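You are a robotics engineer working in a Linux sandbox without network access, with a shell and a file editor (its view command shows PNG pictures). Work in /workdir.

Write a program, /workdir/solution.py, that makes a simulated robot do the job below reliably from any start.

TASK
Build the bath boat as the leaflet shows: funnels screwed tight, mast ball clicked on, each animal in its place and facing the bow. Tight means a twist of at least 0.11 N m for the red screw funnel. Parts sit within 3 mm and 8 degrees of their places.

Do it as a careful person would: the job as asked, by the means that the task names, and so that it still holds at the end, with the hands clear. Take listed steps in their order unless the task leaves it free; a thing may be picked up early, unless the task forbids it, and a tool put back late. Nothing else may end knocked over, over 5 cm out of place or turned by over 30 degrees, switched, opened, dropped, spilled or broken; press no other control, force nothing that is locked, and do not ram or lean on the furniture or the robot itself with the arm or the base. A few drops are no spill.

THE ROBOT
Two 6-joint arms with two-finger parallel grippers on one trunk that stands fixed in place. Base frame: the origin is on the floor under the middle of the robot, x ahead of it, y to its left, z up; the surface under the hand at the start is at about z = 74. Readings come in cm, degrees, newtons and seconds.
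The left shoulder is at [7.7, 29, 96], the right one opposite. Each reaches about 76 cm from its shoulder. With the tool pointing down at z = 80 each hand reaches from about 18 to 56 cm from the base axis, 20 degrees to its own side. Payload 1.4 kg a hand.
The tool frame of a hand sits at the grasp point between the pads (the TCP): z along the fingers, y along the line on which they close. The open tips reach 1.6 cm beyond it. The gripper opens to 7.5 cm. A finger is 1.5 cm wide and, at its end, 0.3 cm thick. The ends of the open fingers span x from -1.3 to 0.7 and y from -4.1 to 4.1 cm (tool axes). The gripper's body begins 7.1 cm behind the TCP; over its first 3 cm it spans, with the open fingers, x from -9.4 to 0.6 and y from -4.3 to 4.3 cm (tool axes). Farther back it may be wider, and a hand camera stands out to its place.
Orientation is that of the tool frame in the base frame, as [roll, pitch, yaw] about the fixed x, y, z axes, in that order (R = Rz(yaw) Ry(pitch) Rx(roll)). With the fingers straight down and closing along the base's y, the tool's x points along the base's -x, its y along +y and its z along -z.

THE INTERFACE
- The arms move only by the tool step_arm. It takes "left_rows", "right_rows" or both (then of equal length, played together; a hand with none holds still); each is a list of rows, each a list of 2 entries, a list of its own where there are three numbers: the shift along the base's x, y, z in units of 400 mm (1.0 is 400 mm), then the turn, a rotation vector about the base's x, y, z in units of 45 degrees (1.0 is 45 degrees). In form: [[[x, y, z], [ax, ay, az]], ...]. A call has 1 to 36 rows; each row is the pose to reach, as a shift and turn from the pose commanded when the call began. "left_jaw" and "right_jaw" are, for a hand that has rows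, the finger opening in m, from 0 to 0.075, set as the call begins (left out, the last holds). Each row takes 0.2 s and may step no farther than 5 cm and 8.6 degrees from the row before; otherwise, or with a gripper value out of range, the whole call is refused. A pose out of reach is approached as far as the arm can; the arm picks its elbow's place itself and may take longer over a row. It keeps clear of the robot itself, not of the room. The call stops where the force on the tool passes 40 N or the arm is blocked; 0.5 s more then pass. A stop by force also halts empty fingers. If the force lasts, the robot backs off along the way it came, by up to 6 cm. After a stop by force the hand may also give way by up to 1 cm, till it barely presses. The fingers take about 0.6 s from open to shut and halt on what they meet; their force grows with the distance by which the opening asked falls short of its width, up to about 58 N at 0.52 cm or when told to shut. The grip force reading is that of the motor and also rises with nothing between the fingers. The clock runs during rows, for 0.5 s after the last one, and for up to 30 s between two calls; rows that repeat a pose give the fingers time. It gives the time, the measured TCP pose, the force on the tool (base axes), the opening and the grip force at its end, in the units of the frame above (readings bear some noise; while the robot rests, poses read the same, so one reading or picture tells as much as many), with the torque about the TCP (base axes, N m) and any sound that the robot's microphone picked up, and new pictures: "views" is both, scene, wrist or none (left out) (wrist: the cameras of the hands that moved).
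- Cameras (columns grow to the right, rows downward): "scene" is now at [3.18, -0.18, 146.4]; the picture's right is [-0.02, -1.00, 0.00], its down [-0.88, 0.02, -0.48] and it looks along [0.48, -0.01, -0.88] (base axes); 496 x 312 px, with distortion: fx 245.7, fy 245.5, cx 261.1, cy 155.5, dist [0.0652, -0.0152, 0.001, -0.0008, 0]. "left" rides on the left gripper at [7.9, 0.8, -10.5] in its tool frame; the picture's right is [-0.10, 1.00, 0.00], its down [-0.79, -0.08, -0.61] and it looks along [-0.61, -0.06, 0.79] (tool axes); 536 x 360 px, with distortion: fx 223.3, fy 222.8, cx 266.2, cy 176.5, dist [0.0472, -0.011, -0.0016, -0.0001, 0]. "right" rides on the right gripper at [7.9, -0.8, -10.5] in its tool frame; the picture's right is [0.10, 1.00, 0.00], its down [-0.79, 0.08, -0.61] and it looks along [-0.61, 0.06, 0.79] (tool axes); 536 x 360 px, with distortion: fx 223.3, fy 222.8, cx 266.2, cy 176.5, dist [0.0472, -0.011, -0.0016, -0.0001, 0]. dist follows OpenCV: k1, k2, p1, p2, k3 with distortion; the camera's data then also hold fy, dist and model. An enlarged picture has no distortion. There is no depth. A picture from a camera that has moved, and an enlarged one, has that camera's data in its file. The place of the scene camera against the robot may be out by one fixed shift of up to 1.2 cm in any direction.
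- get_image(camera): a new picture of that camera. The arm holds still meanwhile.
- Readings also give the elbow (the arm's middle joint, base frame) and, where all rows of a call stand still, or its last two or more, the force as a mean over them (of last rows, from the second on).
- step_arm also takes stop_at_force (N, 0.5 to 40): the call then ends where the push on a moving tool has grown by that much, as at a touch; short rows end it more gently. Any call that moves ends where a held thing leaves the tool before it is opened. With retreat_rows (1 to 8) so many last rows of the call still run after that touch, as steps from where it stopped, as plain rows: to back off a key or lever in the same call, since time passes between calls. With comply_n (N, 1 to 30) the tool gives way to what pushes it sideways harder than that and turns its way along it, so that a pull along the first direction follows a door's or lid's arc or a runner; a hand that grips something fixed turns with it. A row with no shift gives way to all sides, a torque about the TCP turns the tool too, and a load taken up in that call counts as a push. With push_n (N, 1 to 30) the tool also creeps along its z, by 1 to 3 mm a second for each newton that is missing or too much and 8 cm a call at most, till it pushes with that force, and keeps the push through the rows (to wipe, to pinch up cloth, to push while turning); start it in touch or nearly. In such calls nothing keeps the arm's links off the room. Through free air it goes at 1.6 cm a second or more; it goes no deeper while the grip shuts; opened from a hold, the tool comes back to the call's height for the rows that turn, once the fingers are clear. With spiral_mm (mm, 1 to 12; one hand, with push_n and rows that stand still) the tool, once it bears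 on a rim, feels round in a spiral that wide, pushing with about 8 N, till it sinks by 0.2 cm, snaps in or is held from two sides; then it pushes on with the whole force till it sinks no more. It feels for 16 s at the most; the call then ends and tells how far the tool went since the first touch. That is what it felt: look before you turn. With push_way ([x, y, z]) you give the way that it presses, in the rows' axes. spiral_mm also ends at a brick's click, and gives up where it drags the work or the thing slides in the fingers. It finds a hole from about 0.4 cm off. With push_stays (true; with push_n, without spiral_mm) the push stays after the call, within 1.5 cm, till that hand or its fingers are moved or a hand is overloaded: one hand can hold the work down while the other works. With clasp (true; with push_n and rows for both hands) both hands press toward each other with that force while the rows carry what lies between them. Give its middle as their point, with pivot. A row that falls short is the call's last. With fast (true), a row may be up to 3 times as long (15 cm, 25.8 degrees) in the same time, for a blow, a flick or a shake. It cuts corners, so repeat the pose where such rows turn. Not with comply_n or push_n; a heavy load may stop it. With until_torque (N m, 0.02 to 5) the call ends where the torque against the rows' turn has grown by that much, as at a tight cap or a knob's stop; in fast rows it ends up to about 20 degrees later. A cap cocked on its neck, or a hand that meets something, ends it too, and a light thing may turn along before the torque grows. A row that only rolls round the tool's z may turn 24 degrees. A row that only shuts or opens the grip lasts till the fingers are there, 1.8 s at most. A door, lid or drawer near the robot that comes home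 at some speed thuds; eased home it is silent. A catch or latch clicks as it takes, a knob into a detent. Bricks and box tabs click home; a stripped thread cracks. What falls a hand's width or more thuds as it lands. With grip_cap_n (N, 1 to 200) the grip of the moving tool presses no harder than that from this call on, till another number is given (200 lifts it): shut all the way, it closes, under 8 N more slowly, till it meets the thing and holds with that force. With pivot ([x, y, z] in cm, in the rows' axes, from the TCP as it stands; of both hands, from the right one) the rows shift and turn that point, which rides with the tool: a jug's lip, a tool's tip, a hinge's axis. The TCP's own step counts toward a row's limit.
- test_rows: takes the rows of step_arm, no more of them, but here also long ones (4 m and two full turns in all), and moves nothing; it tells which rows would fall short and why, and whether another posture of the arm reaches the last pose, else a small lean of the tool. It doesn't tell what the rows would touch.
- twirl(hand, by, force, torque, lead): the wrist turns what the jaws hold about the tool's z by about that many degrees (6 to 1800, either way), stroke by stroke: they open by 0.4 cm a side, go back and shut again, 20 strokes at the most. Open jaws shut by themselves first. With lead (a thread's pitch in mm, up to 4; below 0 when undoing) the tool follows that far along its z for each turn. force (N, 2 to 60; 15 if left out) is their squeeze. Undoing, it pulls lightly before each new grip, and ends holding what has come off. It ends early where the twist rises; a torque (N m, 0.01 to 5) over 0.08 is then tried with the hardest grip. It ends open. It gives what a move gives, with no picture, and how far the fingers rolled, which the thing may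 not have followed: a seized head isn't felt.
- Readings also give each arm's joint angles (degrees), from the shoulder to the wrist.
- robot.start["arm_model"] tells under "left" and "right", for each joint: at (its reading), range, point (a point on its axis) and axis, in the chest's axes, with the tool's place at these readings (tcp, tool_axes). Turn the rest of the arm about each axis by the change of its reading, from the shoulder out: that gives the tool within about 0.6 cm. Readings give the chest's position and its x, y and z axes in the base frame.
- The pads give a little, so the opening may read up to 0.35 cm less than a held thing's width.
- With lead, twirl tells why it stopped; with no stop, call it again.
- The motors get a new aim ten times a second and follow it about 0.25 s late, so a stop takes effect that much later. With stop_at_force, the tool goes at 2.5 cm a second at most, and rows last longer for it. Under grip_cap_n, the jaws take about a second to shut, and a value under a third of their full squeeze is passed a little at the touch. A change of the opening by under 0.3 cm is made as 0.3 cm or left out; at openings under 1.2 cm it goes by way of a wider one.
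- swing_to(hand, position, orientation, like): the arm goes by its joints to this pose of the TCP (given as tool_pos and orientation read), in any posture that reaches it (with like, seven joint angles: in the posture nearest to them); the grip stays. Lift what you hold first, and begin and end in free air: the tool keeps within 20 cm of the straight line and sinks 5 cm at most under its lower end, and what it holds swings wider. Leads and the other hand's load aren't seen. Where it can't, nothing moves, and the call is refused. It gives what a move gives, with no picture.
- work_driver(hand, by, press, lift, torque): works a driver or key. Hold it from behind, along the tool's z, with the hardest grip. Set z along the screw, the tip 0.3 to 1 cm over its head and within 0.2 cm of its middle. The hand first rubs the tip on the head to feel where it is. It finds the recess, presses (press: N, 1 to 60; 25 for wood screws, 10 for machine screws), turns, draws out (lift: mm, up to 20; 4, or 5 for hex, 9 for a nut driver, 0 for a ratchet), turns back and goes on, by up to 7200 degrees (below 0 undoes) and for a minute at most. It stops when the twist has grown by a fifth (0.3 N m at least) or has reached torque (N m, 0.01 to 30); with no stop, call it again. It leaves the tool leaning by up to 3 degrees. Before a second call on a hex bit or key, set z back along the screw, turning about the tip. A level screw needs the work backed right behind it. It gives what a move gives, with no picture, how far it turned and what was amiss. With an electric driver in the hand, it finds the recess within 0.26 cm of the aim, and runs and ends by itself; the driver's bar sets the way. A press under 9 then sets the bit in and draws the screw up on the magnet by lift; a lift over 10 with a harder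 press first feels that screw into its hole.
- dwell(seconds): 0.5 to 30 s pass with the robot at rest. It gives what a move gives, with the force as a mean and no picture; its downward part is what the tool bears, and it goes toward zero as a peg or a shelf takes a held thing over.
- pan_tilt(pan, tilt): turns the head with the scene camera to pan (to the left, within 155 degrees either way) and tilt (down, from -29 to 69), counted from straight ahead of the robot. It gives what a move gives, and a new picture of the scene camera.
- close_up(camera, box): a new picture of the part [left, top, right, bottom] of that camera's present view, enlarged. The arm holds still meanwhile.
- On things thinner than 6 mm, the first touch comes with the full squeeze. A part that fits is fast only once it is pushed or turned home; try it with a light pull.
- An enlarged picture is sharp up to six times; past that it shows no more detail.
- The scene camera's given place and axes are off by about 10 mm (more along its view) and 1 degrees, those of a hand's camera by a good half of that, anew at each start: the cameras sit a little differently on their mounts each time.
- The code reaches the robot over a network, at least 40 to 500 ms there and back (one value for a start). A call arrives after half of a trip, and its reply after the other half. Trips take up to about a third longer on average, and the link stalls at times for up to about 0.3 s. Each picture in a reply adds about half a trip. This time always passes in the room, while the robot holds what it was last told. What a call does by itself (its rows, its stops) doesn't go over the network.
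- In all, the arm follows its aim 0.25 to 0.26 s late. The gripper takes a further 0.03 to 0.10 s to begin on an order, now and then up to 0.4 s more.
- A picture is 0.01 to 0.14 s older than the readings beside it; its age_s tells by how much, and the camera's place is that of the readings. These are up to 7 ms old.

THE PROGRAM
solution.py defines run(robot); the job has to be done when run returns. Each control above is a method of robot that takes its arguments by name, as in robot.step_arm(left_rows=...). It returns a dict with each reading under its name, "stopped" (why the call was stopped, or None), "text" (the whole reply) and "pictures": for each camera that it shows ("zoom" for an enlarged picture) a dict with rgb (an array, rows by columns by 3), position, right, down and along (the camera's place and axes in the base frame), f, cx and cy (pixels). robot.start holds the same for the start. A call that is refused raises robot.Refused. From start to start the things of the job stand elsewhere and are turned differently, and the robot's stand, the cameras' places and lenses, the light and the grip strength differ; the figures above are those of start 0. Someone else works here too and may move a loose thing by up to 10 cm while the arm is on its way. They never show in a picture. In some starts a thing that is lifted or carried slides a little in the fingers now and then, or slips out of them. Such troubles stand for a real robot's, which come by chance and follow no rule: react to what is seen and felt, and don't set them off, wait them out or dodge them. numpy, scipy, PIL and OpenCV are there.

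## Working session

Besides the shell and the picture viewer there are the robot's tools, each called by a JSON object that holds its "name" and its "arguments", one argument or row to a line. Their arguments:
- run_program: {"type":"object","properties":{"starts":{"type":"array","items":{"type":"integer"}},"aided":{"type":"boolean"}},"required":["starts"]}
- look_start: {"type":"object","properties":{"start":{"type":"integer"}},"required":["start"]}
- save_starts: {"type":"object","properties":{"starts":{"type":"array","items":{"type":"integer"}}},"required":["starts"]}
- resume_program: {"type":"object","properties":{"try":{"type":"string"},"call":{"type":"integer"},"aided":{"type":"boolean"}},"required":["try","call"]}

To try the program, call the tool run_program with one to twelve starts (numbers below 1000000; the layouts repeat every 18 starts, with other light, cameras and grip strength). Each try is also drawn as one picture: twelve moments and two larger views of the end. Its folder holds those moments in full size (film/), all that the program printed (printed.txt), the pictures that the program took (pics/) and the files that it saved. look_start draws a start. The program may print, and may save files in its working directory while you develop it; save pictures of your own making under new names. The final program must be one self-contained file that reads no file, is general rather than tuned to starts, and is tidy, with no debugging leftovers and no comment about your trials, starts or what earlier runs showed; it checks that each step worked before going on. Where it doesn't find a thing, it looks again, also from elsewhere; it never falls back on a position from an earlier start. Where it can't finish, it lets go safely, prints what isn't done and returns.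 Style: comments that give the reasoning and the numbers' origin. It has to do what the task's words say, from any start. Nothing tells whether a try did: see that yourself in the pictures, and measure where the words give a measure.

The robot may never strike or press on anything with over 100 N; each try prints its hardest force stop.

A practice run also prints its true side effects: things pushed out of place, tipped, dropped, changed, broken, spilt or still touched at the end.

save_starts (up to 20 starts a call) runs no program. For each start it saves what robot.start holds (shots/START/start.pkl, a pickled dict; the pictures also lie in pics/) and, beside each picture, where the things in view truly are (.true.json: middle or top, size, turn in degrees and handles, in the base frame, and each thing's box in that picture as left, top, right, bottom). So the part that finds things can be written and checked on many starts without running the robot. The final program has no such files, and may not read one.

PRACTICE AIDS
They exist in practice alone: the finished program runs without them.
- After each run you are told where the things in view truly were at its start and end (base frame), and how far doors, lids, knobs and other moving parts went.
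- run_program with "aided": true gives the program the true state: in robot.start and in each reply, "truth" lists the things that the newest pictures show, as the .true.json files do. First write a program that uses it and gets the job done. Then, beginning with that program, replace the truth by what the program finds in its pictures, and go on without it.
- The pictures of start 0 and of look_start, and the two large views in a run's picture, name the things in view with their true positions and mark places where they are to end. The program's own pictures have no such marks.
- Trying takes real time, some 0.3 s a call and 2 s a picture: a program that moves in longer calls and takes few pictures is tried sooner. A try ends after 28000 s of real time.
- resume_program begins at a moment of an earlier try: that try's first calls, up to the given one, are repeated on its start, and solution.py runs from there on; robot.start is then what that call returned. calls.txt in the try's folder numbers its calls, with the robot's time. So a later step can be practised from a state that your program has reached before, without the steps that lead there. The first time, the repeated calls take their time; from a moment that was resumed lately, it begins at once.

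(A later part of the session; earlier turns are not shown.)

```bash
cd /workdir && cat src/60_planner.py src/65_watch.py
```

```text
# --------------------------------------------------------------------------
# Choosing the arm and the grip
# --------------------------------------------------------------------------

SPARE = 0.7     # room (cm) beside each finger on the way to a part
RELEASE = 0.45  # and when it is let go
SWEEP = 180     # degrees of one screwing stroke


class Seat:
    """Where a part goes: a pose on its support (None: the table), and the height over that
    pose at which it first meets what it goes into or over, with its point (in its own axes) that does. It is let go when it has fall (cm) still to go."""

    def __init__(self, support, local, entry=0.0, point=(0, 0, 0), fall=0.0):
        self.support, self.local, self.entry, self.fall = support, local, entry, fall
        self.point = np.array(point, float)

    @property
    def T(self):
        return self.local if self.support is None else self.support.T @ self.local


def drop_bad_grips(kind):
    """Keeps the grips in which the open hand doesn't touch the part itself, nor the table if
    the part always stands. A hand that is only a little too low is raised."""
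    lowest = (hand_middles(kind.grips, kind.widths)[..., 2] - HAND[:, 3]).min(1)
    for poses in (kind.approaches, kind.grips):
        poses[:, 2, 3] += np.where(lowest > -0.2, np.clip(0.08 - lowest, 0, None), 0)
    middles = hand_middles(kind.approaches, kind.widths + 2 * RELEASE)
    good = (clearance(middles, HAND[:, 3], part_columns(Part('', kind))) > 0) & ((lowest > -0.2) | bool(kind.rests))
    for name in ('approaches', 'grips', 'widths', 'costs'):
        setattr(kind, name, getattr(kind, name)[good])


def posture_costs(arm, poses, openings, columns, rise, least=0.2):
    """What speaks against each hand pose (inf: it can't be taken). The hand must also get
    to rise (cm) above it, and keep the least distance from everything."""
    q, above = arm.postures(poses), poses.copy()
    above[..., 2, 3] += rise
    above = arm.postures(above)
    margin, slant = np.minimum(arm.linkage.margin(q), arm.linkage.margin(above)), slant_of(poses)
    costs, good = np.full(margin.shape, np.inf), (margin > 5 * least) & (slant < 68 - 10 * least)
    if good.any():
        middles, radii = arm_spheres(arm, q[good], np.broadcast_to(openings, good.shape)[good])
        room, height = clearance(middles, radii, columns, 1.5), over_table(middles, radii)
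        sight = np.linspace(arm.camera.local[:3, 3], (0, 0, 0), 10)[1:-2] @ poses[good, :3, :3].transpose(0, 2, 1)
        view = clearance((sight + poses[good, None, :3, 3]).astype(np.float32), np.zeros(7, np.float32), columns, 0.8)
        # A slanting hand is imprecise, as are a nearly straight elbow and a wrist bent far to the side.
        costs[good] = (np.where((room < least) | (height < least - 0.4), np.inf, 2.5 * (1.5 - room) ** 2)
                       + 20 * np.maximum(0, 0.07 - height) + np.maximum(0, 1 - margin[good] / 8) + 3 * (0.8 - view)
                       + (slant[good] / 42) ** 2 + np.maximum(0, 35 - np.degrees(above[good, 2])) / 8
                       + q[good, 4] ** 2 + 0.1 * q[good, 5] ** 2)
    return costs


class Planner(Bench):
    def __init__(self, robot):
        super().__init__(robot)
        for kind in self.kinds.values():
            drop_bad_grips(kind)

    def free_arms(self):
        return [arm for arm in self.arms if arm.held is None]

    def holder(self, part):
        return next((arm for arm in self.arms if arm.held is part), None)

    def obstacles(self, arm, part):
        """The other arm counts only while it holds something else; otherwise it can make way."""
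        return self.columns(arm, [part], self.other(arm).held not in (None, part))

    def pick_costs(self, arm, part, T):
        """A table of costs: the turns that leave the part as it is, by its grips."""
        kind = part.kind
        return kind.costs + posture_costs(arm, T @ kind.turns[:, None] @ kind.approaches,
                                          np.minimum(kind.widths + 2 * SPARE, 7.5), self.obstacles(arm, part), 0)

    def place_costs(self, arm, part, seat, anew=False):
        """The same for letting go. A part that is held has just the one grip, unless it is taken anew."""
        kind = part.kind
        grips, widths, least = kind.grips, kind.widths, 0.2
        if part is arm.held and not anew:   # the grip is never quite as planned
            grips, widths, least = inverse(part.local)[None], arm.opening + 0.2, 0.0
        costs = posture_costs(arm, raised(seat.T, seat.fall) @ kind.turns[:, None] @ grips, np.minimum(widths + 2 * RELEASE, 7.5),
                              self.obstacles(arm, part), seat.entry + 1 - seat.fall, least)
        if seat.support is None:
            return costs
        if part.name == 'funnel':   # from there the hand has to turn clockwise
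            costs = np.mean([np.roll(costs, k, 0) for k in range(SWEEP // ROUND + 1)], 0)
        # A slanting hand sees the seat edge on, and its wrist gives way when it has to press.
        harmless, scale = (10, 4) if part.name == 'ball' else (20, 8)
        return costs + (np.maximum(slant_of(grips) - harmless, 0) / scale) ** 2

    def best_grip(self, part, seat, arms):
        """Cost, arm, and the numbers of the turn and of the grip that suit both ends."""
        options = []
        for arm in arms:
            costs = self.pick_costs(arm, part, part.T) + (self.place_costs(arm, part, seat).min(0) if seat else 0)
            options.append((costs.min(), arm, *np.unravel_index(costs.argmin(), costs.shape)))
        return min(options, key=lambda option: option[0])

    def free_places(self, part, xs, ys, yaws, without=(), rest=np.eye(4)):
        """Poses on the table where the part could be put, and its distances from the others."""
        poses = np.array([upright(x, y, TABLE, yaw) for x in xs for y in ys for yaw in yaws]) @ rest
        points = part.kind.points[apply(rest, part.kind.points)[:, 2] < 6]
        points = (points @ poses[:, :3, :3].transpose(0, 2, 1) + poses[:, None, :3, 3]).astype(np.float32)
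        columns = self.columns(self.arms[0], [part, *without], False)
        room = clearance(points, np.zeros(points.shape[1], np.float32), columns, 5)
        overhang = np.maximum(self.front - points[:, :, 0].min(1), 0)
        good = (room > 1) & (overhang <= part.kind.radius / 6)
        return poses[good], room[good]

    def stopover(self, part, seat):
        """Where to put a part down and take it anew if no one grip suits both ends, and the cost."""
        kind, holder = part.kind, self.holder(part)
        arms = self.free_arms() + ([holder] if holder else [])
        first = {holder: 0} if holder else {arm: self.pick_costs(arm, part, part.T).min(0) for arm in arms}

        def search(poses, room, last):
            best = (np.inf, None)
            for tried, k in enumerate(np.argsort(self.random.uniform(0, 2, len(poses)) - room)[:600]):
                stop = Seat(None, poses[k])
                cost = min((costs + self.place_costs(arm, part, stop)).min() for arm, costs in first.items())
                cost += 0.1 * (5 - room[k]) ** 2
                if cost < best[0]:
                    cost += min((costs + self.pick_costs(arm, part, stop.T)).min() for arm, costs in last.items())
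                    best = min(best, (cost, stop), key=lambda option: option[0])
                if tried > 60 and best[0] < 4 + tried / 30:
                    break
            return best

        xs, ys = np.arange(self.front, 57, 2.5), np.arange(-42, 43, 3.0)
        best = search(*self.free_places(part, xs, ys, [0] if kind.symmetry == ROUND else range(0, kind.symmetry, 15)),
                      {arm: self.place_costs(arm, part, seat, anew=True).min(0) if seat else 0 for arm in arms})
        if best[1] is None and kind.rests and (slant_of(inverse(part.local)) > 56 if holder else not standing(part.T)):
            # It can't be stood up as it lies, so it is first laid down in a handier way.
            places = [self.free_places(part, xs[::2], ys[::2], range(0, 360, 30), rest=rest) for rest in kind.rests]
            best = search(*map(np.concatenate, zip(*places)),
                          {arm: np.where(slant_of(kind.grips) < 52, 3, np.inf) for arm in arms})
        return best

    def viewpoint(self, arm, target, elevations, groups, columns, taken=np.zeros(3)):
        """A posture in which the hand's camera looks down at the target by that many degrees and
        sees most of each group of points. taken: another camera's line of sight, to be crossed."""
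        bearing, elevation, distance, aside, ahead = self.random.uniform(
            (0, elevations[0], 20, -40, 0), (360, elevations[1], 38, 40, 30), (3000, 5)).T
        sights = (turns(2, np.radians(bearing)) @ turns(1, np.radians(elevation)))[:, :, 0]
        poses = np.array([hand_pose(*row) for row in zip(target - distance[:, None] * sights, bearing + aside,
                                                         90 - elevation - ahead)]) @ pose(-arm.camera.local[:3, 3])
        cameras, q = poses @ arm.camera.local, arm.postures(poses)
        # Only the top third of the picture is free of the hand's own fingers.
        u, v = (arm.eye.lens.pixels(np.einsum('nij,ni->nj', cameras[:, :3, :3], sights)) / arm.eye.lens.size).T
        usable = np.flatnonzero((np.abs(u - 0.5) < 0.33) & (np.abs(v - 0.22) < 0.1) & (arm.linkage.margin(q) > 5)
                                & (q[:, 2] < math.radians(125)))
        if len(usable):
            middles, radii = arm_spheres(arm, q[usable], arm.opening)
            usable = usable[(clearance(middles, radii, columns, 4) > 3.5) & (over_table(middles, radii) > 6)][:70]
        things = [thing for thing in self.scenery() if arm.hand not in thing.lineage() and thing is not arm.forearm]
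        points = np.vstack(groups)
        weights = [1 / (4 + np.sum((group - target) ** 2, 1)) for group in groups]
        weights = block_diag(*[weight / weight.sum() for weight in weights])
        costs = {k: distance[k] / 25 + (sights[k] @ taken) ** 2 + 0.1 * q[k, 4] ** 2
                 - 4 * np.sqrt(weights @ visible(arm.eye.lens, cameras[k], points, things)).sum() for k in usable}
        for k in sorted(costs, key=costs.get)[:8]:
            if route(arm, q[k], self.columns(arm, other_arm=self.other(arm).held is not None))[0] > 1.5:
                return costs[k], q[k]
        return np.inf, None

    def building_site(self):
        """Where the deck lay, or close by: broadside on, with the stern to the left, and near
        enough for the hands to come down straight on the mast's top and on the far socket."""
        x, y = self.first_seen[0][:2, 3]
        poses, room = self.free_places(self.hull, x + np.arange(-6, 12), y + np.arange(-12, 13, 1.5),
                                       (-102, -96, -90, -84, -78), [self.deck])
        if not len(poses):
            raise Trouble('there is no room to build the boat')
        costs = (0.3 * np.abs(poses[:, 0, 3] - 34) + 0.12 * np.abs(poses[:, 1, 3] + 3) + 2 * np.abs(poses[:, 0, 0])
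                 + 0.35 * np.maximum(3.5 - room, 0) ** 2)
        return Seat(None, poses[costs.argmin()])

    def seat(self, part):
        hull, deck = self.hull, self.deck
        placed = {other.name: other for other in self.parts if other.done}
        second = part.name in placed
        animal, _, piece = part.name.partition(' ')
        if piece == 'body':
            return Seat(deck, upright(*SOCKETS[animal], DECK_TOP - SOCKET_DEPTH), SOCKET_DEPTH)
        if piece == 'head':
            body = placed[animal + ' body']
            return Seat(body, pose((0, 0, body.kind.height - PEG)), PEG)
        if part.name == 'mast':
            return Seat(deck, pose((MAST_X, 0, DECK_TOP - SOCKET_DEPTH)), SOCKET_DEPTH)
        if part.name in ('buoy', 'pennant', 'ball'):
            z = {'buoy': 1.6 + 1.2 * second, 'pennant': 8.5, 'ball': 11.55}[part.name]
            return Seat(placed['mast'], pose((0, 0, z)), 12.7 - z)
        if part.name == 'ballast':
            return Seat(hull, pose((1.5, 0, 0.45)), 0.8, fall=0.25)
        if part.name == 'wheel':
            return Seat(hull, pose((-16.8, 0, 1.06)), 1.72, (0, 0, 2.11), 0.8)
        x, z = {'deck': (0, 4.5), 'cabin': (-7.5, 4.5 + DECK_TOP), 'roof': (-7.5, 8.5 + DECK_TOP),
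                'funnel': (POSTS[not second], 9.5 + DECK_TOP)}[part.name]
        return Seat(hull, pose((x, 0, z)), 12.3 - z, (-7.5 if part is deck else 0, 0, 0))
# --------------------------------------------------------------------------
# Measuring while working: the hand, what it holds and the boat against each other
# --------------------------------------------------------------------------

def grip_doubt(part, shift, turn):
    """Doubt of a held part's pose in the hand's axes: it turns about the pads. No camera can
    tell how the ball is turned, so that is taken to stay as it was picked up."""
    return about_point(spread(shift, 0.05 if part.name == 'ball' else turn), part.local[:3, 3] - (0, 0, 1))


def levelled(T):
    return upright(T[0, 3], T[1, 3], TABLE, yaw_of(T))


def misfit(part, seat):
    """How far the part is from its seat: the shift of its entering point in the seat's axes,
    its lean and its turn."""
    T = inverse(seat.T) @ part.T
    turn = 0.0 if part.kind.symmetry == ROUND else wrapped(yaw_of(T), part.kind.symmetry)
    return apply(T, seat.point) - seat.point, lean_of(T), turn


def seated(part, seat):
    """Within the task's 3 mm and 8 degrees, less what the cameras may be out."""
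    shift, lean, turn = misfit(part, seat)
    return length(shift) < 0.25 and lean < 6 and abs(turn) < 6


class Watcher(Planner):
    def make_way(self, arm):
        if self.other(arm).held is None:
            self.park(self.other(arm))

    def boat_points(self, target):
        """Points of the boat near the target, and the target itself."""
        points = np.vstack([target] + [part.points() for part in self.parts if part.done])
        return points[np.linalg.norm(points - target, axis=1) < (6 if self.deck.done else 12)]

    def post_observer(self, arm, part, target, postures):
        """One camera is unsure of distances and of a part's lean. So the free hand looks on
        from the side, clear of all the postures that the working arm is going to take."""
        other = self.other(arm)
        if other.held is None:
            columns = np.vstack([self.columns(other), arm_columns(arm, postures)])
            cost, q = self.viewpoint(other, target, (15, 45), [part.points(), self.boat_points(target)], columns,
                                     unit(target - arm.camera.T[:3, 3]))
            trace('observer', other, cost, q if q is None else np.degrees(q).round())
            if q is not None:
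                self.go(other, q)
                other.stroke(other.modelled(q))
                self.observer = other

    def lookers(self, arm):
        return [arm] + [self.observer] * (self.observer is not None)

    def look(self, arm, points):
        """The whole picture and an enlargement of the points, from this hand and from its observer."""
        return [picture for looker in self.lookers(arm) for picture in (looker.eye.whole(), looker.eye.zoom(points, 1))]

    def fit(self, doubts, pictures, things, reaches):
        fit = Fit(doubts, [(pictures, things, self.scenery())], reaches, 160)
        for arm in self.arms:
            arm.keep_drift()
        return fit

    def check_table(self):
        """Someone else works here too: are the loose parts that the head sees still in their places?"""
        blockers = [arm_spheres(arm, arm.q[None], arm.opening, arm.held) for arm in self.arms]
        middles = np.vstack([middles[0] for middles, _ in blockers]
                            + [np.linspace(*arm.linkage.joints(arm.q)[:2], 6) for arm in self.arms])
        radii = np.concatenate([radii for _, radii in blockers] + [[6] * 12]) + 1.5
        eye = self.head.frame.T[:3, 3]
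        loose = [part for part in self.parts if part.known and part.parent is None and not part.done and np.all(
            np.linalg.norm(np.cross(middles - eye, unit(part.T[:3, 3] - eye)), axis=1) > radii + part.kind.girth)]
        for side in (1, -1):
            parts = [part for part in loose if side * part.T[1, 3] >= 0]
            picture = self.head.zoom(np.vstack([part.points() for part in parts]), 3) if parts else None
            for part in parts:
                share = colour_share(picture, part, self.scenery())
                trace('share', part, share, part.share)
                if share < 0.4 * part.share:
                    part.known = False
                part.share = share
        if not all(part.known for part in loose):
            raise Trouble('something has been moved')

    def check_boat(self):
        """The same for the boat, before a hand carries something over it."""
        top = self.deck if self.deck.done else self.hull
        fit = self.fit({self.hull: on_table(0.3, 1)}, [self.head.zoom(top.points(), 2)], [top], (0.6, 0.3))
        support, count = fit.support(top)
        trace('boat', support, count, fit)
        fit.undo()
        if support < 0.45 and count > 60:
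            self.boat_moved = True
            raise Trouble('the boat has been moved')

    def refind(self, arm, part):
        """With the hand over a loose part, see exactly where it is. Someone may have moved it."""
        others, expected = self.scenery(), part.local
        if part.parent is None:
            picture = arm.eye.zoom(part.points(), 2)
            doubts = {arm.hand: self.hand_doubt(arm, 1.5) + spread((0, 0, 0.15))}
            merit = recognise(picture, part, others, 1.8, 12 if part.kind.radius > 10 else 180, doubts)
            if merit < 0.6 and part.kind.rests:   # it may lie otherwise than it seemed from afar
                ground = pose((*apply(expected, part.kind.middle)[:2], apply(expected, part.kind.points)[:, 2].min()))
                merit = recognise(picture, part, others, 2.5, 180, doubts,
                                  [part.local, ground] + [ground @ rest for rest in part.kind.rests])
            if part.name.endswith('body') and standing(part.T):
                square_up(picture, part, others)
            arm.keep_drift()
        else:
            merit = self.locate(arm, part, spread(0.2, 3))
        trace('refind', part, merit, difference(part.local, expected), lean_of(part.T))
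        if merit < 0.35:
            part.local, part.known = expected, False
            raise Trouble(f"the {part.name} isn't where it was")

    def see_load(self, arm, pictures, slack):
        """Follow the held part in the fingers. If it no longer fits, it may have slid, swung or
        turned. slack scales the doubt of the observer's pose."""
        part, start = arm.held, arm.held.local
        observer = {looker.hand: self.hand_doubt(looker, slack) for looker in self.lookers(arm)[1:]}

        def attempt(guess, doubt, reaches):
            part.local = guess
            fit = Fit({part: doubt, **observer}, [(pictures, [part], self.scenery())], reaches, 160)
            result = *fit.support(part), part.local, doubt
            trace('attempt', part, result[0], difference(part.local, start), fit)
            fit.undo()
            return result

        best = attempt(start, arm.load_doubt + grip_doubt(part, 0.03, 0.7), (0.3, 0.12, 0.05))
        if best[1] < 25:   # hidden from this side, so nothing can be told
            return best[-1]
        if best[0] < max(0.9 * arm.load_support, 0.65):
            wide, record = grip_doubt(part, (0.4, 0.15, 0.4), (4, 12, 8)), best[0]
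            guesses = [(0, 0, 0), (0.5, 0, 0)] + [(0.2, swing, 0) for swing in (14, -14, 30, -30) if part.name != 'ball']
            guesses += [(0, 0, 22), (0, 0, -22)] * (part.kind.symmetry != ROUND)
            for number, (slide, swing, spin) in enumerate(guesses):
                if number > 3 and best[0] > 0.6:
                    break
                guess = pose((0, 0, 1 + slide), about('y', swing)) @ pose((0, 0, -1)) @ start @ upright(0, 0, 0, spin)
                result = attempt(guess, wide, (0.7, 0.3, 0.12, 0.05))
                # A wrong pose may fit up to 0.15 better by chance; a true slip gains far more.
                score = result[0] - 0.05 - min(length(difference(result[2], start)[3:]), 0.13)
                if score > record and result[1] > best[1] / 2:
                    best, record = result, score
        arm.load_support, _, part.local, doubt = best
        trace('load', part, arm.load_support, difference(part.local, start))
        if arm.load_support < 0.3:
            part.local, part.known = start, False
            raise Trouble(f"the {part.name} isn't in the fingers")
        return doubt

    def check_load(self, arm):
        self.see_load(arm, self.look(arm, arm.held.points()), 1.5)

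    def see_boat(self, arm, pictures, support):
        """Fits the hands and the boat to each other: it may have been nudged, and each part on it
        has a little play. Gives the parts that were used, and what doubt is left of all."""
        things = list(dict.fromkeys(support.lineage() + [self.deck] * self.deck.done))
        doubts = {looker.hand: self.hand_doubt(looker, 2) for looker in self.lookers(arm)}
        for part in things:
            if part is self.hull:
                part.local, doubts[part] = levelled(part.local), on_table(0.4, 2)
            else:
                part.local, doubts[part] = part.home, spread((0.04, 0.04, 0.02), (0.5, 0.5, 1.5))
        fit = self.fit(doubts, pictures, things, (0.8, 0.3))
        if max([support for support, count in map(fit.support, things) if count > 40], default=1) < 0.35:
            self.boat_moved = True
            raise Trouble("the boat isn't where it was")
        return things, {frame: doubt / 4 for frame, doubt in doubts.items()}

    def measure(self, arm, seat):
        """The held part against its seat."""
        part = arm.held
        near = np.linalg.norm(part.kind.points - seat.point, axis=1) < 6
        pictures = self.look(arm, np.vstack([part.points()[near], apply(raised(seat.T, seat.entry), [seat.point])]))
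        things, doubts = self.see_boat(arm, pictures, seat.support)
        doubt = self.see_load(arm, pictures, 0.5)
        fit = self.fit({part: doubt, **doubts}, pictures, [part] + things, (0.15, 0.06))
        arm.load_doubt = fit.doubt(part)
        trace('measure', part, *misfit(part, seat), ['%.2f' % fit.support(thing)[0] for thing in [part] + things],
              'drift', *[looker.drift[:3] for looker in self.lookers(arm)], fit)
        return misfit(part, seat)

    def locate(self, arm, part, doubt, guesses=None):
        """A part on the boat, and the boat itself. Gives the share of its edges that were found."""
        pictures = self.look(arm, part.points())
        things, doubts = self.see_boat(arm, pictures, part.parent)
        best = (-1, None)
        for part.local in guesses or [part.local]:
            fit = self.fit({**doubts, part: doubt}, pictures, things + [part], (0.5, 0.2, 0.08))
            best = max(best, (fit.support(part)[0], part.local), key=lambda entry: entry[0])
            trace('locate', part, part.local, fit.support(part)[0], 'hull', fit.support(self.hull)[0], self.hull.T, fit)
            if best[0] > 0.7:
                break
        support, part.local = best
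        return support

    def confirm(self, arm, part, seat):
        """After letting go: is the part where it should be?"""
        if seat.support is None:
            part.local = shifted(seat.T, (part.T - seat.T)[:3, 3] * (1, 1, 0))
            doubts = {part: on_table(0.5, 5), **{looker.hand: self.hand_doubt(looker) for looker in self.lookers(arm)}}
            support = self.fit(doubts, self.look(arm, part.points()), [part], (0.5, 0.2, 0.08)).support(part)[0]
        elif part.name == 'wheel':   # it may have spun on its axle, which doesn't matter
            spins = [part.home @ pose(seat.point, about('y', angle)) @ pose(-seat.point) for angle in (0, 15, 30, -15)]
            support = self.locate(arm, part, about_point(spread(0.2, (3, 8, 3)), -seat.point), spins)
            part.local = pose(apply(part.local, seat.point) - seat.point, about('z', yaw_of(part.local)))
        else:
            support = self.locate(arm, part, spread(0.2, 3), [part.local, part.home, raised(part.home, seat.entry)])
        trace('confirm', part, *misfit(part, seat), support)
        if support < 0.4:
            part.attach(None)
            part.known = False
            raise Trouble(f"the {part.name} isn't where it was put")
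        if seat.support is not None and not seated(part, seat):
            raise Trouble(f"the {part.name} isn't seated")
```

```bash
cd /workdir && cat src/67_search.py src/70_handling.py
```

```text
# --------------------------------------------------------------------------
# Finding what is lost: moved by someone, hidden, dropped or fallen over
# --------------------------------------------------------------------------

def stray_places(picture, part, scenery):
    """Places on the boat where the picture shows the part's colours and nothing known has them."""
    grid = np.stack(np.meshgrid(*[np.arange(0, size, 3.0) for size in picture.size]), -1)
    pixels, features = grid.reshape(-1, 2), colour_features(picture.colours(grid))
    index, depth, paint, _ = cast(picture, scenery, pixels)
    expected = nearest_paint(len(pixels), index, depth, paint).reshape(grid.shape[:2])
    match = np.max([paint_match(features, colour) for colour in part.kind.paints], 0)
    mask = (match > 0.4) & (match > paint_match(features, expected) + 0.2) & (expected != PAINT['any'])
    count, labels, sizes, middles = cv2.connectedComponentsWithStats(
        cv2.morphologyEx(mask.astype(np.uint8), cv2.MORPH_OPEN, np.ones((3, 3))))
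    places = []
    for label in sorted(range(1, count), key=lambda label: -sizes[label, -1])[:3]:
        # The patch's middle lies about a centimetre over the surface that is behind it.
        pixel = middles[label] * 3
        depth = cast(picture, scenery, pixel[None])[1]
        ground = apply(picture.frame.T, np.append((pixel - picture.centre) / picture.f, 1) * depth.min())[2] \
            if len(depth) else TABLE
        if sizes[label, -1] > 14:
            places.append(np.append(picture.on_plane(pixel, ground + 1)[:2], ground))
    return places


class Seeker(Watcher):
    def find_boat(self):
        """By the deck if that is on, since it hides the hull; the rest goes along."""
        top = self.deck if self.deck.done else self.hull
        probe = Part(top.name, top.kind)
        probe.local = top.T
        others = [thing for thing in self.scenery() if self.hull not in thing.lineage()]
        merit = recognise(self.head.zoom(top.points(), 13), probe, others, 12, 45)
        trace('find boat', merit, difference(probe.T, top.T))
        if merit < 0.3:
            raise Trouble("the boat isn't to be seen")
        self.hull.local, self.boat_moved = levelled(probe.T @ inverse(top.T) @ self.hull.T), False

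    def look_from_above(self, place, arms):
        """Brings one of the hands' cameras over a place. Gives its arm, or None."""
        ring = level(circle(2.5, *place[:2], 12), place[2] + 0.5)
        cost, q, arm = min(((*self.viewpoint(arm, place, (40, 70), [ring], self.columns(arm, other_arm=False)), arm)
                            for arm in arms), key=lambda option: option[0])
        if q is None:
            return None
        self.make_way(arm)
        self.go(arm, q)
        arm.stroke(arm.modelled(q))
        return arm

    def inspect(self, part, place):
        """A close look for the part round a place on the table or on the boat, however it lies."""
        arm, last, kind = self.look_from_above(place, self.free_arms()), part.local, part.kind
        if arm is None:
            return False
        on_boat = place[2] > TABLE + 0.2
        starts = [pose(place) @ rest for rest in [np.eye(4)] + kind.rests]
        if part.home is not None:   # it may have dropped into its seat, or on to that seat's rim
            seat = self.seat(part)
            starts += [raised(seat.T, height) for height in (0, seat.entry)] * (length((seat.T[:3, 3] - place)[:2]) < 4)
        merit = recognise(arm.eye.zoom([place], kind.radius + 4), part, self.scenery(), 3, 180,
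                          {arm.hand: self.hand_doubt(arm, 1.5)}, starts)
        trace('inspect', part, place, merit, part.T)
        if 0.2 < merit and (on_boat or merit < 0.6):   # it may lean on something, which takes two views
            self.post_observer(arm, part, apply(part.T, kind.middle), [arm.q])
            pictures = self.look(arm, part.points())
            things, doubts = self.see_boat(arm, pictures, self.hull) if on_boat else (
                [], {looker.hand: self.hand_doubt(looker) for looker in self.lookers(arm)})
            free = about_point(spread(0.6, 15), -part.T[:3, :3] @ kind.middle)
            fit = self.fit({part: free, **doubts}, pictures, [part] + things, (1, 0.6, 0.3, 0.12, 0.06))
            merit = fit.support(part)[0]
            trace('inspect2', part, merit, part.T, fit)
        part.known = merit > 0.5
        if not part.known:
            part.local = last
        return part.known

    def outlooks(self):
        """The head's camera first, then the hands' over various parts of the table."""
        for arm in self.free_arms():
            self.park(arm)
        if self.boat_moved:
            self.find_boat()
        yield self.head
        for x, y in ((45, 8), (35, 35), (62, 22)):
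            for arm in self.free_arms():
                if self.look_from_above(np.array([x, y * arm.sign, TABLE]), [arm]):
                    yield arm.eye

    def search(self):
        """Looks till the places of all parts are known, or there is nowhere else to look from."""
        for eye in self.outlooks():
            plan = survey(eye, self.parts, self.arm_things())
            lost = [part for part in self.parts if not part.known and self.holder(part) is None]
            boat = eye.zoom(self.hull.points(), 5) if lost and self.hull.done else None
            places = {part: [np.append(spot[:2], TABLE) for spot, kinds in plan.spots(self.scenery(), [part.kind]) if kinds]
                      + (stray_places(boat, part, self.scenery()) if boat else []) for part in lost}
            for part in lost:
                trace('lost', part, part.T, places[part])
                for place in sorted(places[part], key=lambda place: length((place - part.T[:3, 3])[:2]))[:3]:
                    if self.inspect(part, place):
                        break
            if all(part.known for part in lost):
                return
# --------------------------------------------------------------------------
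# Picking and placing
# --------------------------------------------------------------------------

PITCH = 0.2          # of the funnels' thread (cm), from how far they sink with each turn
THREAD = 1.2         # and its length
TIGHT = 0.2          # N m: nearly twice what is asked, since the twist is read only roughly
ROLL_FRICTION = 0.08  # what the wrist's torque reads while it turns freely


class Handler(Seeker):
    def over(self, part, hand):
        """By how much the hand must rise for its fingertips to be level with the part's top."""
        return max(part.points()[:, 2].max() - apply(hand, (0, 0, 1.6))[2], 0) + 0.3

    def pick(self, part, seat, arms):
        """Takes the part with the arm and the grip that suit its seat."""
        kind = part.kind
        for attempt in range(4):
            cost, arm, turn, k = self.best_grip(part, seat, arms)
            if cost == np.inf:
                raise Trouble(f'the {part.name} is out of reach')
            planned = part.T @ kind.turns[turn] @ kind.approaches[k]
            self.make_way(arm)
            self.go(arm, lifted(arm, arm.posture(planned), min(self.over(part, planned), 7) + 2.5))
            arm.set_jaws(kind.widths[k] + 2 * SPARE)
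            arm.stroke(arm.modelled(arm.target))
            self.refind(arm, part)
            goal = part.T @ kind.turns[turn] @ kind.approaches[k]
            change = difference(goal, planned)
            if (length(change[:3]) < 1.5 and length(change[3:]) < 0.25 * (1 + attempt)
                    and self.pick_costs(arm, part, part.T)[turn, k] < np.inf):
                break
            arms = [arm] if self.best_grip(part, seat, [arm])[0] < cost + 2 else arms
        else:
            raise Trouble(f"the {part.name} doesn't keep still")
        q = arm.posture(goal)
        arm.stroke(arm.modelled(lifted(arm, q, self.over(part, goal) + 0.5)))
        arm.slide(arm.modelled(lifted(arm, q, 0.6)))
        arm.stroke(goal, free=False)
        miss = inverse(goal) @ arm.hand.T
        arm.settle()
        arm.set_jaws(0, 6, grip_cap_n=kind.squeeze)
        trace('grip', part, arm, cost, 'tilt', 180 - lean_of(goal), 'miss', miss[:3, 3], 'width', kind.widths[k], arm.opening,
              np.degrees(q).round())
        if arm.opening < 0.6 * kind.widths[k] - 0.1:
            arm.set_jaws(kind.widths[k] + 2 * SPARE)
            raise Trouble(f'the fingers missed the {part.name}')
        # The pads centre the part between them and square it up; the rest of the miss stays.
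        stays = pose(miss[:3, 3] * (1, 0, 1), rotation(rotation_vector(miss[:3, :3]) * (0, 1, 0)))
        part.parent, part.local, arm.held = arm.hand, inverse(kind.grips[k] @ stays), part
        arm.free_bias, arm.load_width, arm.taken_at, arm.fumbles = arm.bias.copy(), arm.opening, arm.q, 0
        arm.load_doubt, arm.load_support = grip_doubt(part, (0.15, 0.06, 0.15), (1.5, 2, 3)), 0.0
        arm.slide(arm.modelled(lifted(arm, arm.target, 3)))
        self.check_load(arm)
        return arm

    def let_go(self, arm, seat):
        """Opens just enough, and leaves straight upward."""
        part, arm.bias = arm.held, arm.free_bias
        arm.settle()
        arm.set_jaws(arm.opening + 0.2 + 2 * RELEASE)
        part.attach(seat.support)
        part.local = raised(part.local, -max(misfit(part, seat)[0][2], 0) if seat.fall else 0)
        arm.held = None
        arm.slide(arm.modelled(lifted(arm, arm.target, min(self.over(part, arm.hand.T), 7) + 1.5)))

    def place(self, arm, seat):
        part = arm.held
        costs = self.place_costs(arm, part, seat).ravel()
        if costs.min() == np.inf:
            raise Trouble(f"the {part.name} can't be put in place as it is held")
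        part.local = part.local @ inverse(part.kind.turns[costs.argmin()])   # a turn that leaves it as it is

        def goal(height, aside=(0, 0), yaw=0):
            """The hand's pose with the part that far over its seat."""
            if seat.support is None:
                return raised(seat.T, height) @ inverse(part.local)
            return seat.T @ upright(*aside, height, yaw) @ inverse(part.local)

        self.make_way(arm)
        if seat.support is not None:
            self.check_boat()
        self.go(arm, lifted(arm, arm.posture(goal(seat.entry + 1)), 2))
        arm.stroke(goal(seat.entry + 1), tip=apply(part.T, seat.point))
        if seat.support is not None or part.kind.rests:
            ends = [arm.posture(goal(0, yaw=-angle)) for angle in range(0, SWEEP * (part.name == 'funnel') + 1, 30)]
            self.post_observer(arm, part, apply(raised(seat.T, seat.entry), seat.point),
                               ends[:1] + [lifted(arm, q, max(9, seat.entry + 3)) for q in ends])
        if seat.support is None:
            self.check_load(arm)
            arm.stroke(goal(0.7))
            arm.slide(goal(-0.3), 0.3)
        else:
            part.support, part.home = seat.support, seat.local
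            self.hover(arm, seat, goal)
            {'funnel': self.screw, 'ball': self.click}.get(part.name, self.insert)(arm, seat, goal)
        self.let_go(arm, seat)
        if part.done:   # felt to be tight, or heard to click
            part.local = part.home
        else:
            self.confirm(arm, part, seat)
        if self.observer is not None:
            self.park(self.observer)

    def hover(self, arm, seat, goal):
        """Brings the held part to rest just over its seat."""
        for attempt in range(4):
            shift, lean, turn = self.measure(arm, seat)
            if attempt and length(shift[:2]) < 0.15 and lean < 2 and abs(turn) < 2:
                break
            if self.place_costs(arm, arm.held, seat).ravel()[0] == np.inf and (lean > 6 or abs(turn) > 6):
                raise Trouble(f'the {arm.held.name} has shifted too far in the fingers')
            arm.stroke(goal(seat.entry + 0.7), tip=apply(arm.held.T, seat.point))

    def enter(self, arm, seat, goal, entered):
        """Comes down, with 2 N at most, till the part has entered. A miss leaves it resting on
        the rim, where it is measured to aim better. Gives the aim that worked."""
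        part, aside = arm.held, np.zeros(2)
        for attempt in range(12):
            # The cameras may be half a millimetre out, so later tries feel round their aim.
            probe = 0.03 * math.sqrt(max(attempt - 2, 0)) * np.array([math.cos(2.4 * attempt), math.sin(2.4 * attempt)])
            arm.stroke(goal(seat.entry - 0.6, aside + probe), free=False, tip=apply(part.T, seat.point))
            trace('try', part, attempt, *misfit(part, seat), 'entry', seat.entry, 'aside', aside, probe)
            shift = self.measure(arm, seat)[0]
            if length(shift[:2]) < 0.4 and entered(shift):
                return aside + probe
            aside -= np.clip(0.3 * (shift[:2] - probe), -0.1, 0.1)
        arm.fumbles += 1
        raise Trouble(f"the {part.name} doesn't find its place")

    def insert(self, arm, seat, goal):
        aside = self.enter(arm, seat, goal, lambda shift: shift[2] < seat.entry - 0.28)
        arm.slide(goal(seat.fall or -0.4, aside), 0.4)
        for attempt in range(4):   # one that binds on the way is drawn back a little and set straight
            trace('down', arm.held, *misfit(arm.held, seat))
            if misfit(arm.held, seat)[0][2] < seat.fall + 0.2 or self.measure(arm, seat)[0][2] < seat.fall + 0.2:
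                return
            arm.stroke(goal(seat.fall - 0.4 - 0.2 * attempt), free=False)
        raise Trouble(f"the {arm.held.name} doesn't go down")

    def click(self, arm, seat, goal):
        """Presses the ball on, harder and harder till it is heard to take."""
        self.enter(arm, seat, goal, lambda shift: shift[2] < seat.entry - 0.4 and length(shift[:2]) < 0.15)
        arm.settle()
        arm.set_jaws(0, 3, grip_cap_n=200)
        for force in range(4, 33, 4):
            reply = arm.bear([force - 2, force, force])
            trace('press', force, arm.force, *misfit(arm.held, seat), np.degrees(arm.q - arm.target).round(1))
            heard = 'snap' in reply['text'] or 'click' in reply['text']
            if heard:
                break
        arm.bear(np.linspace(force, 0, 5))
        arm.held.done = heard or self.measure(arm, seat)[0][2] < 0.15
        if not arm.held.done:
            arm.fumbles += 1
            raise Trouble("the ball doesn't click on")

    def funnel_height(self, arm, seat, guess):
        """How far the funnel on its post has still to go."""
        part, grip = arm.held, arm.held.local
        part.parent, part.local = seat.support, raised(seat.local, guess)
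        try:
            self.locate(arm, part, spread((0.03, 0.03, 0.06), (0.5, 0.5, 0.01)))
            return misfit(part, seat)[0][2]
        except Trouble:
            return guess
        finally:
            part.parent, part.local = arm.hand, grip

    def screw(self, arm, seat, goal):
        """Runs the funnel down in half turns of the hand, then tightens it. Once it is on the
        thread, the hand never rises with it: the boat would come along."""
        part, height = arm.held, THREAD
        self.enter(arm, seat, goal, lambda shift: length(shift[:2]) < 0.08)

        def turn(angles, **options):
            """Gives whether the hand got there."""
            try:
                arm.follow([arm.posture(goal(height + PITCH * angle / 360, yaw=angle)) for angle in angles], **options)
            except Stopped:
                return False
            return True

        def tighten():
            """The boat would turn along at 0.13 N m; 10 N from above hold it for three times that."""
            arm.bear([3, 6, 10])
            twists = [0, 0]
            for angle in range(-3, -90, -3):
                if min(twists[-2:]) > TIGHT or not turn([angle + 1.5, angle], force=10):
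                    break
                twists.append(arm.twist - ROLL_FRICTION)
                trace('tighten', angle, arm.twist, arm.force, np.degrees(arm.q - arm.target).round(1))
            arm.settle()
            arm.bear([6, 3, 0])
            return min(twists[-2:]) > TIGHT

        home = False
        for _ in range(24):
            yaw = yaw_of(arm.hand.T)
            if home and height < 0.25:
                part.done = tighten()
                if part.done:
                    return
            else:   # slowly near the end, since the stop comes a quarter of a second late
                home = not turn(np.linspace(0, -SWEEP, 24 if height > 0.3 else 46)[1:], force=1.5, until_torque=0.06)
            angle = wrapped(yaw_of(arm.hand.T) - yaw + 90) - 90
            height = self.funnel_height(arm, seat, height + PITCH * angle / 360)
            trace('turn', angle, 'twist', arm.twist, 'height', height)
            arm.settle()
            arm.set_jaws(arm.load_width + 2 * SPARE)
            turn(np.linspace(angle, 0, 24))
            with contextlib.suppress(Stopped):
                arm.stroke(goal(height))
            arm.settle()
            arm.set_jaws(0, 6, grip_cap_n=40 if home else 12)
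        self.let_go(arm, seat)
        raise Failure("a funnel doesn't get tight")
```

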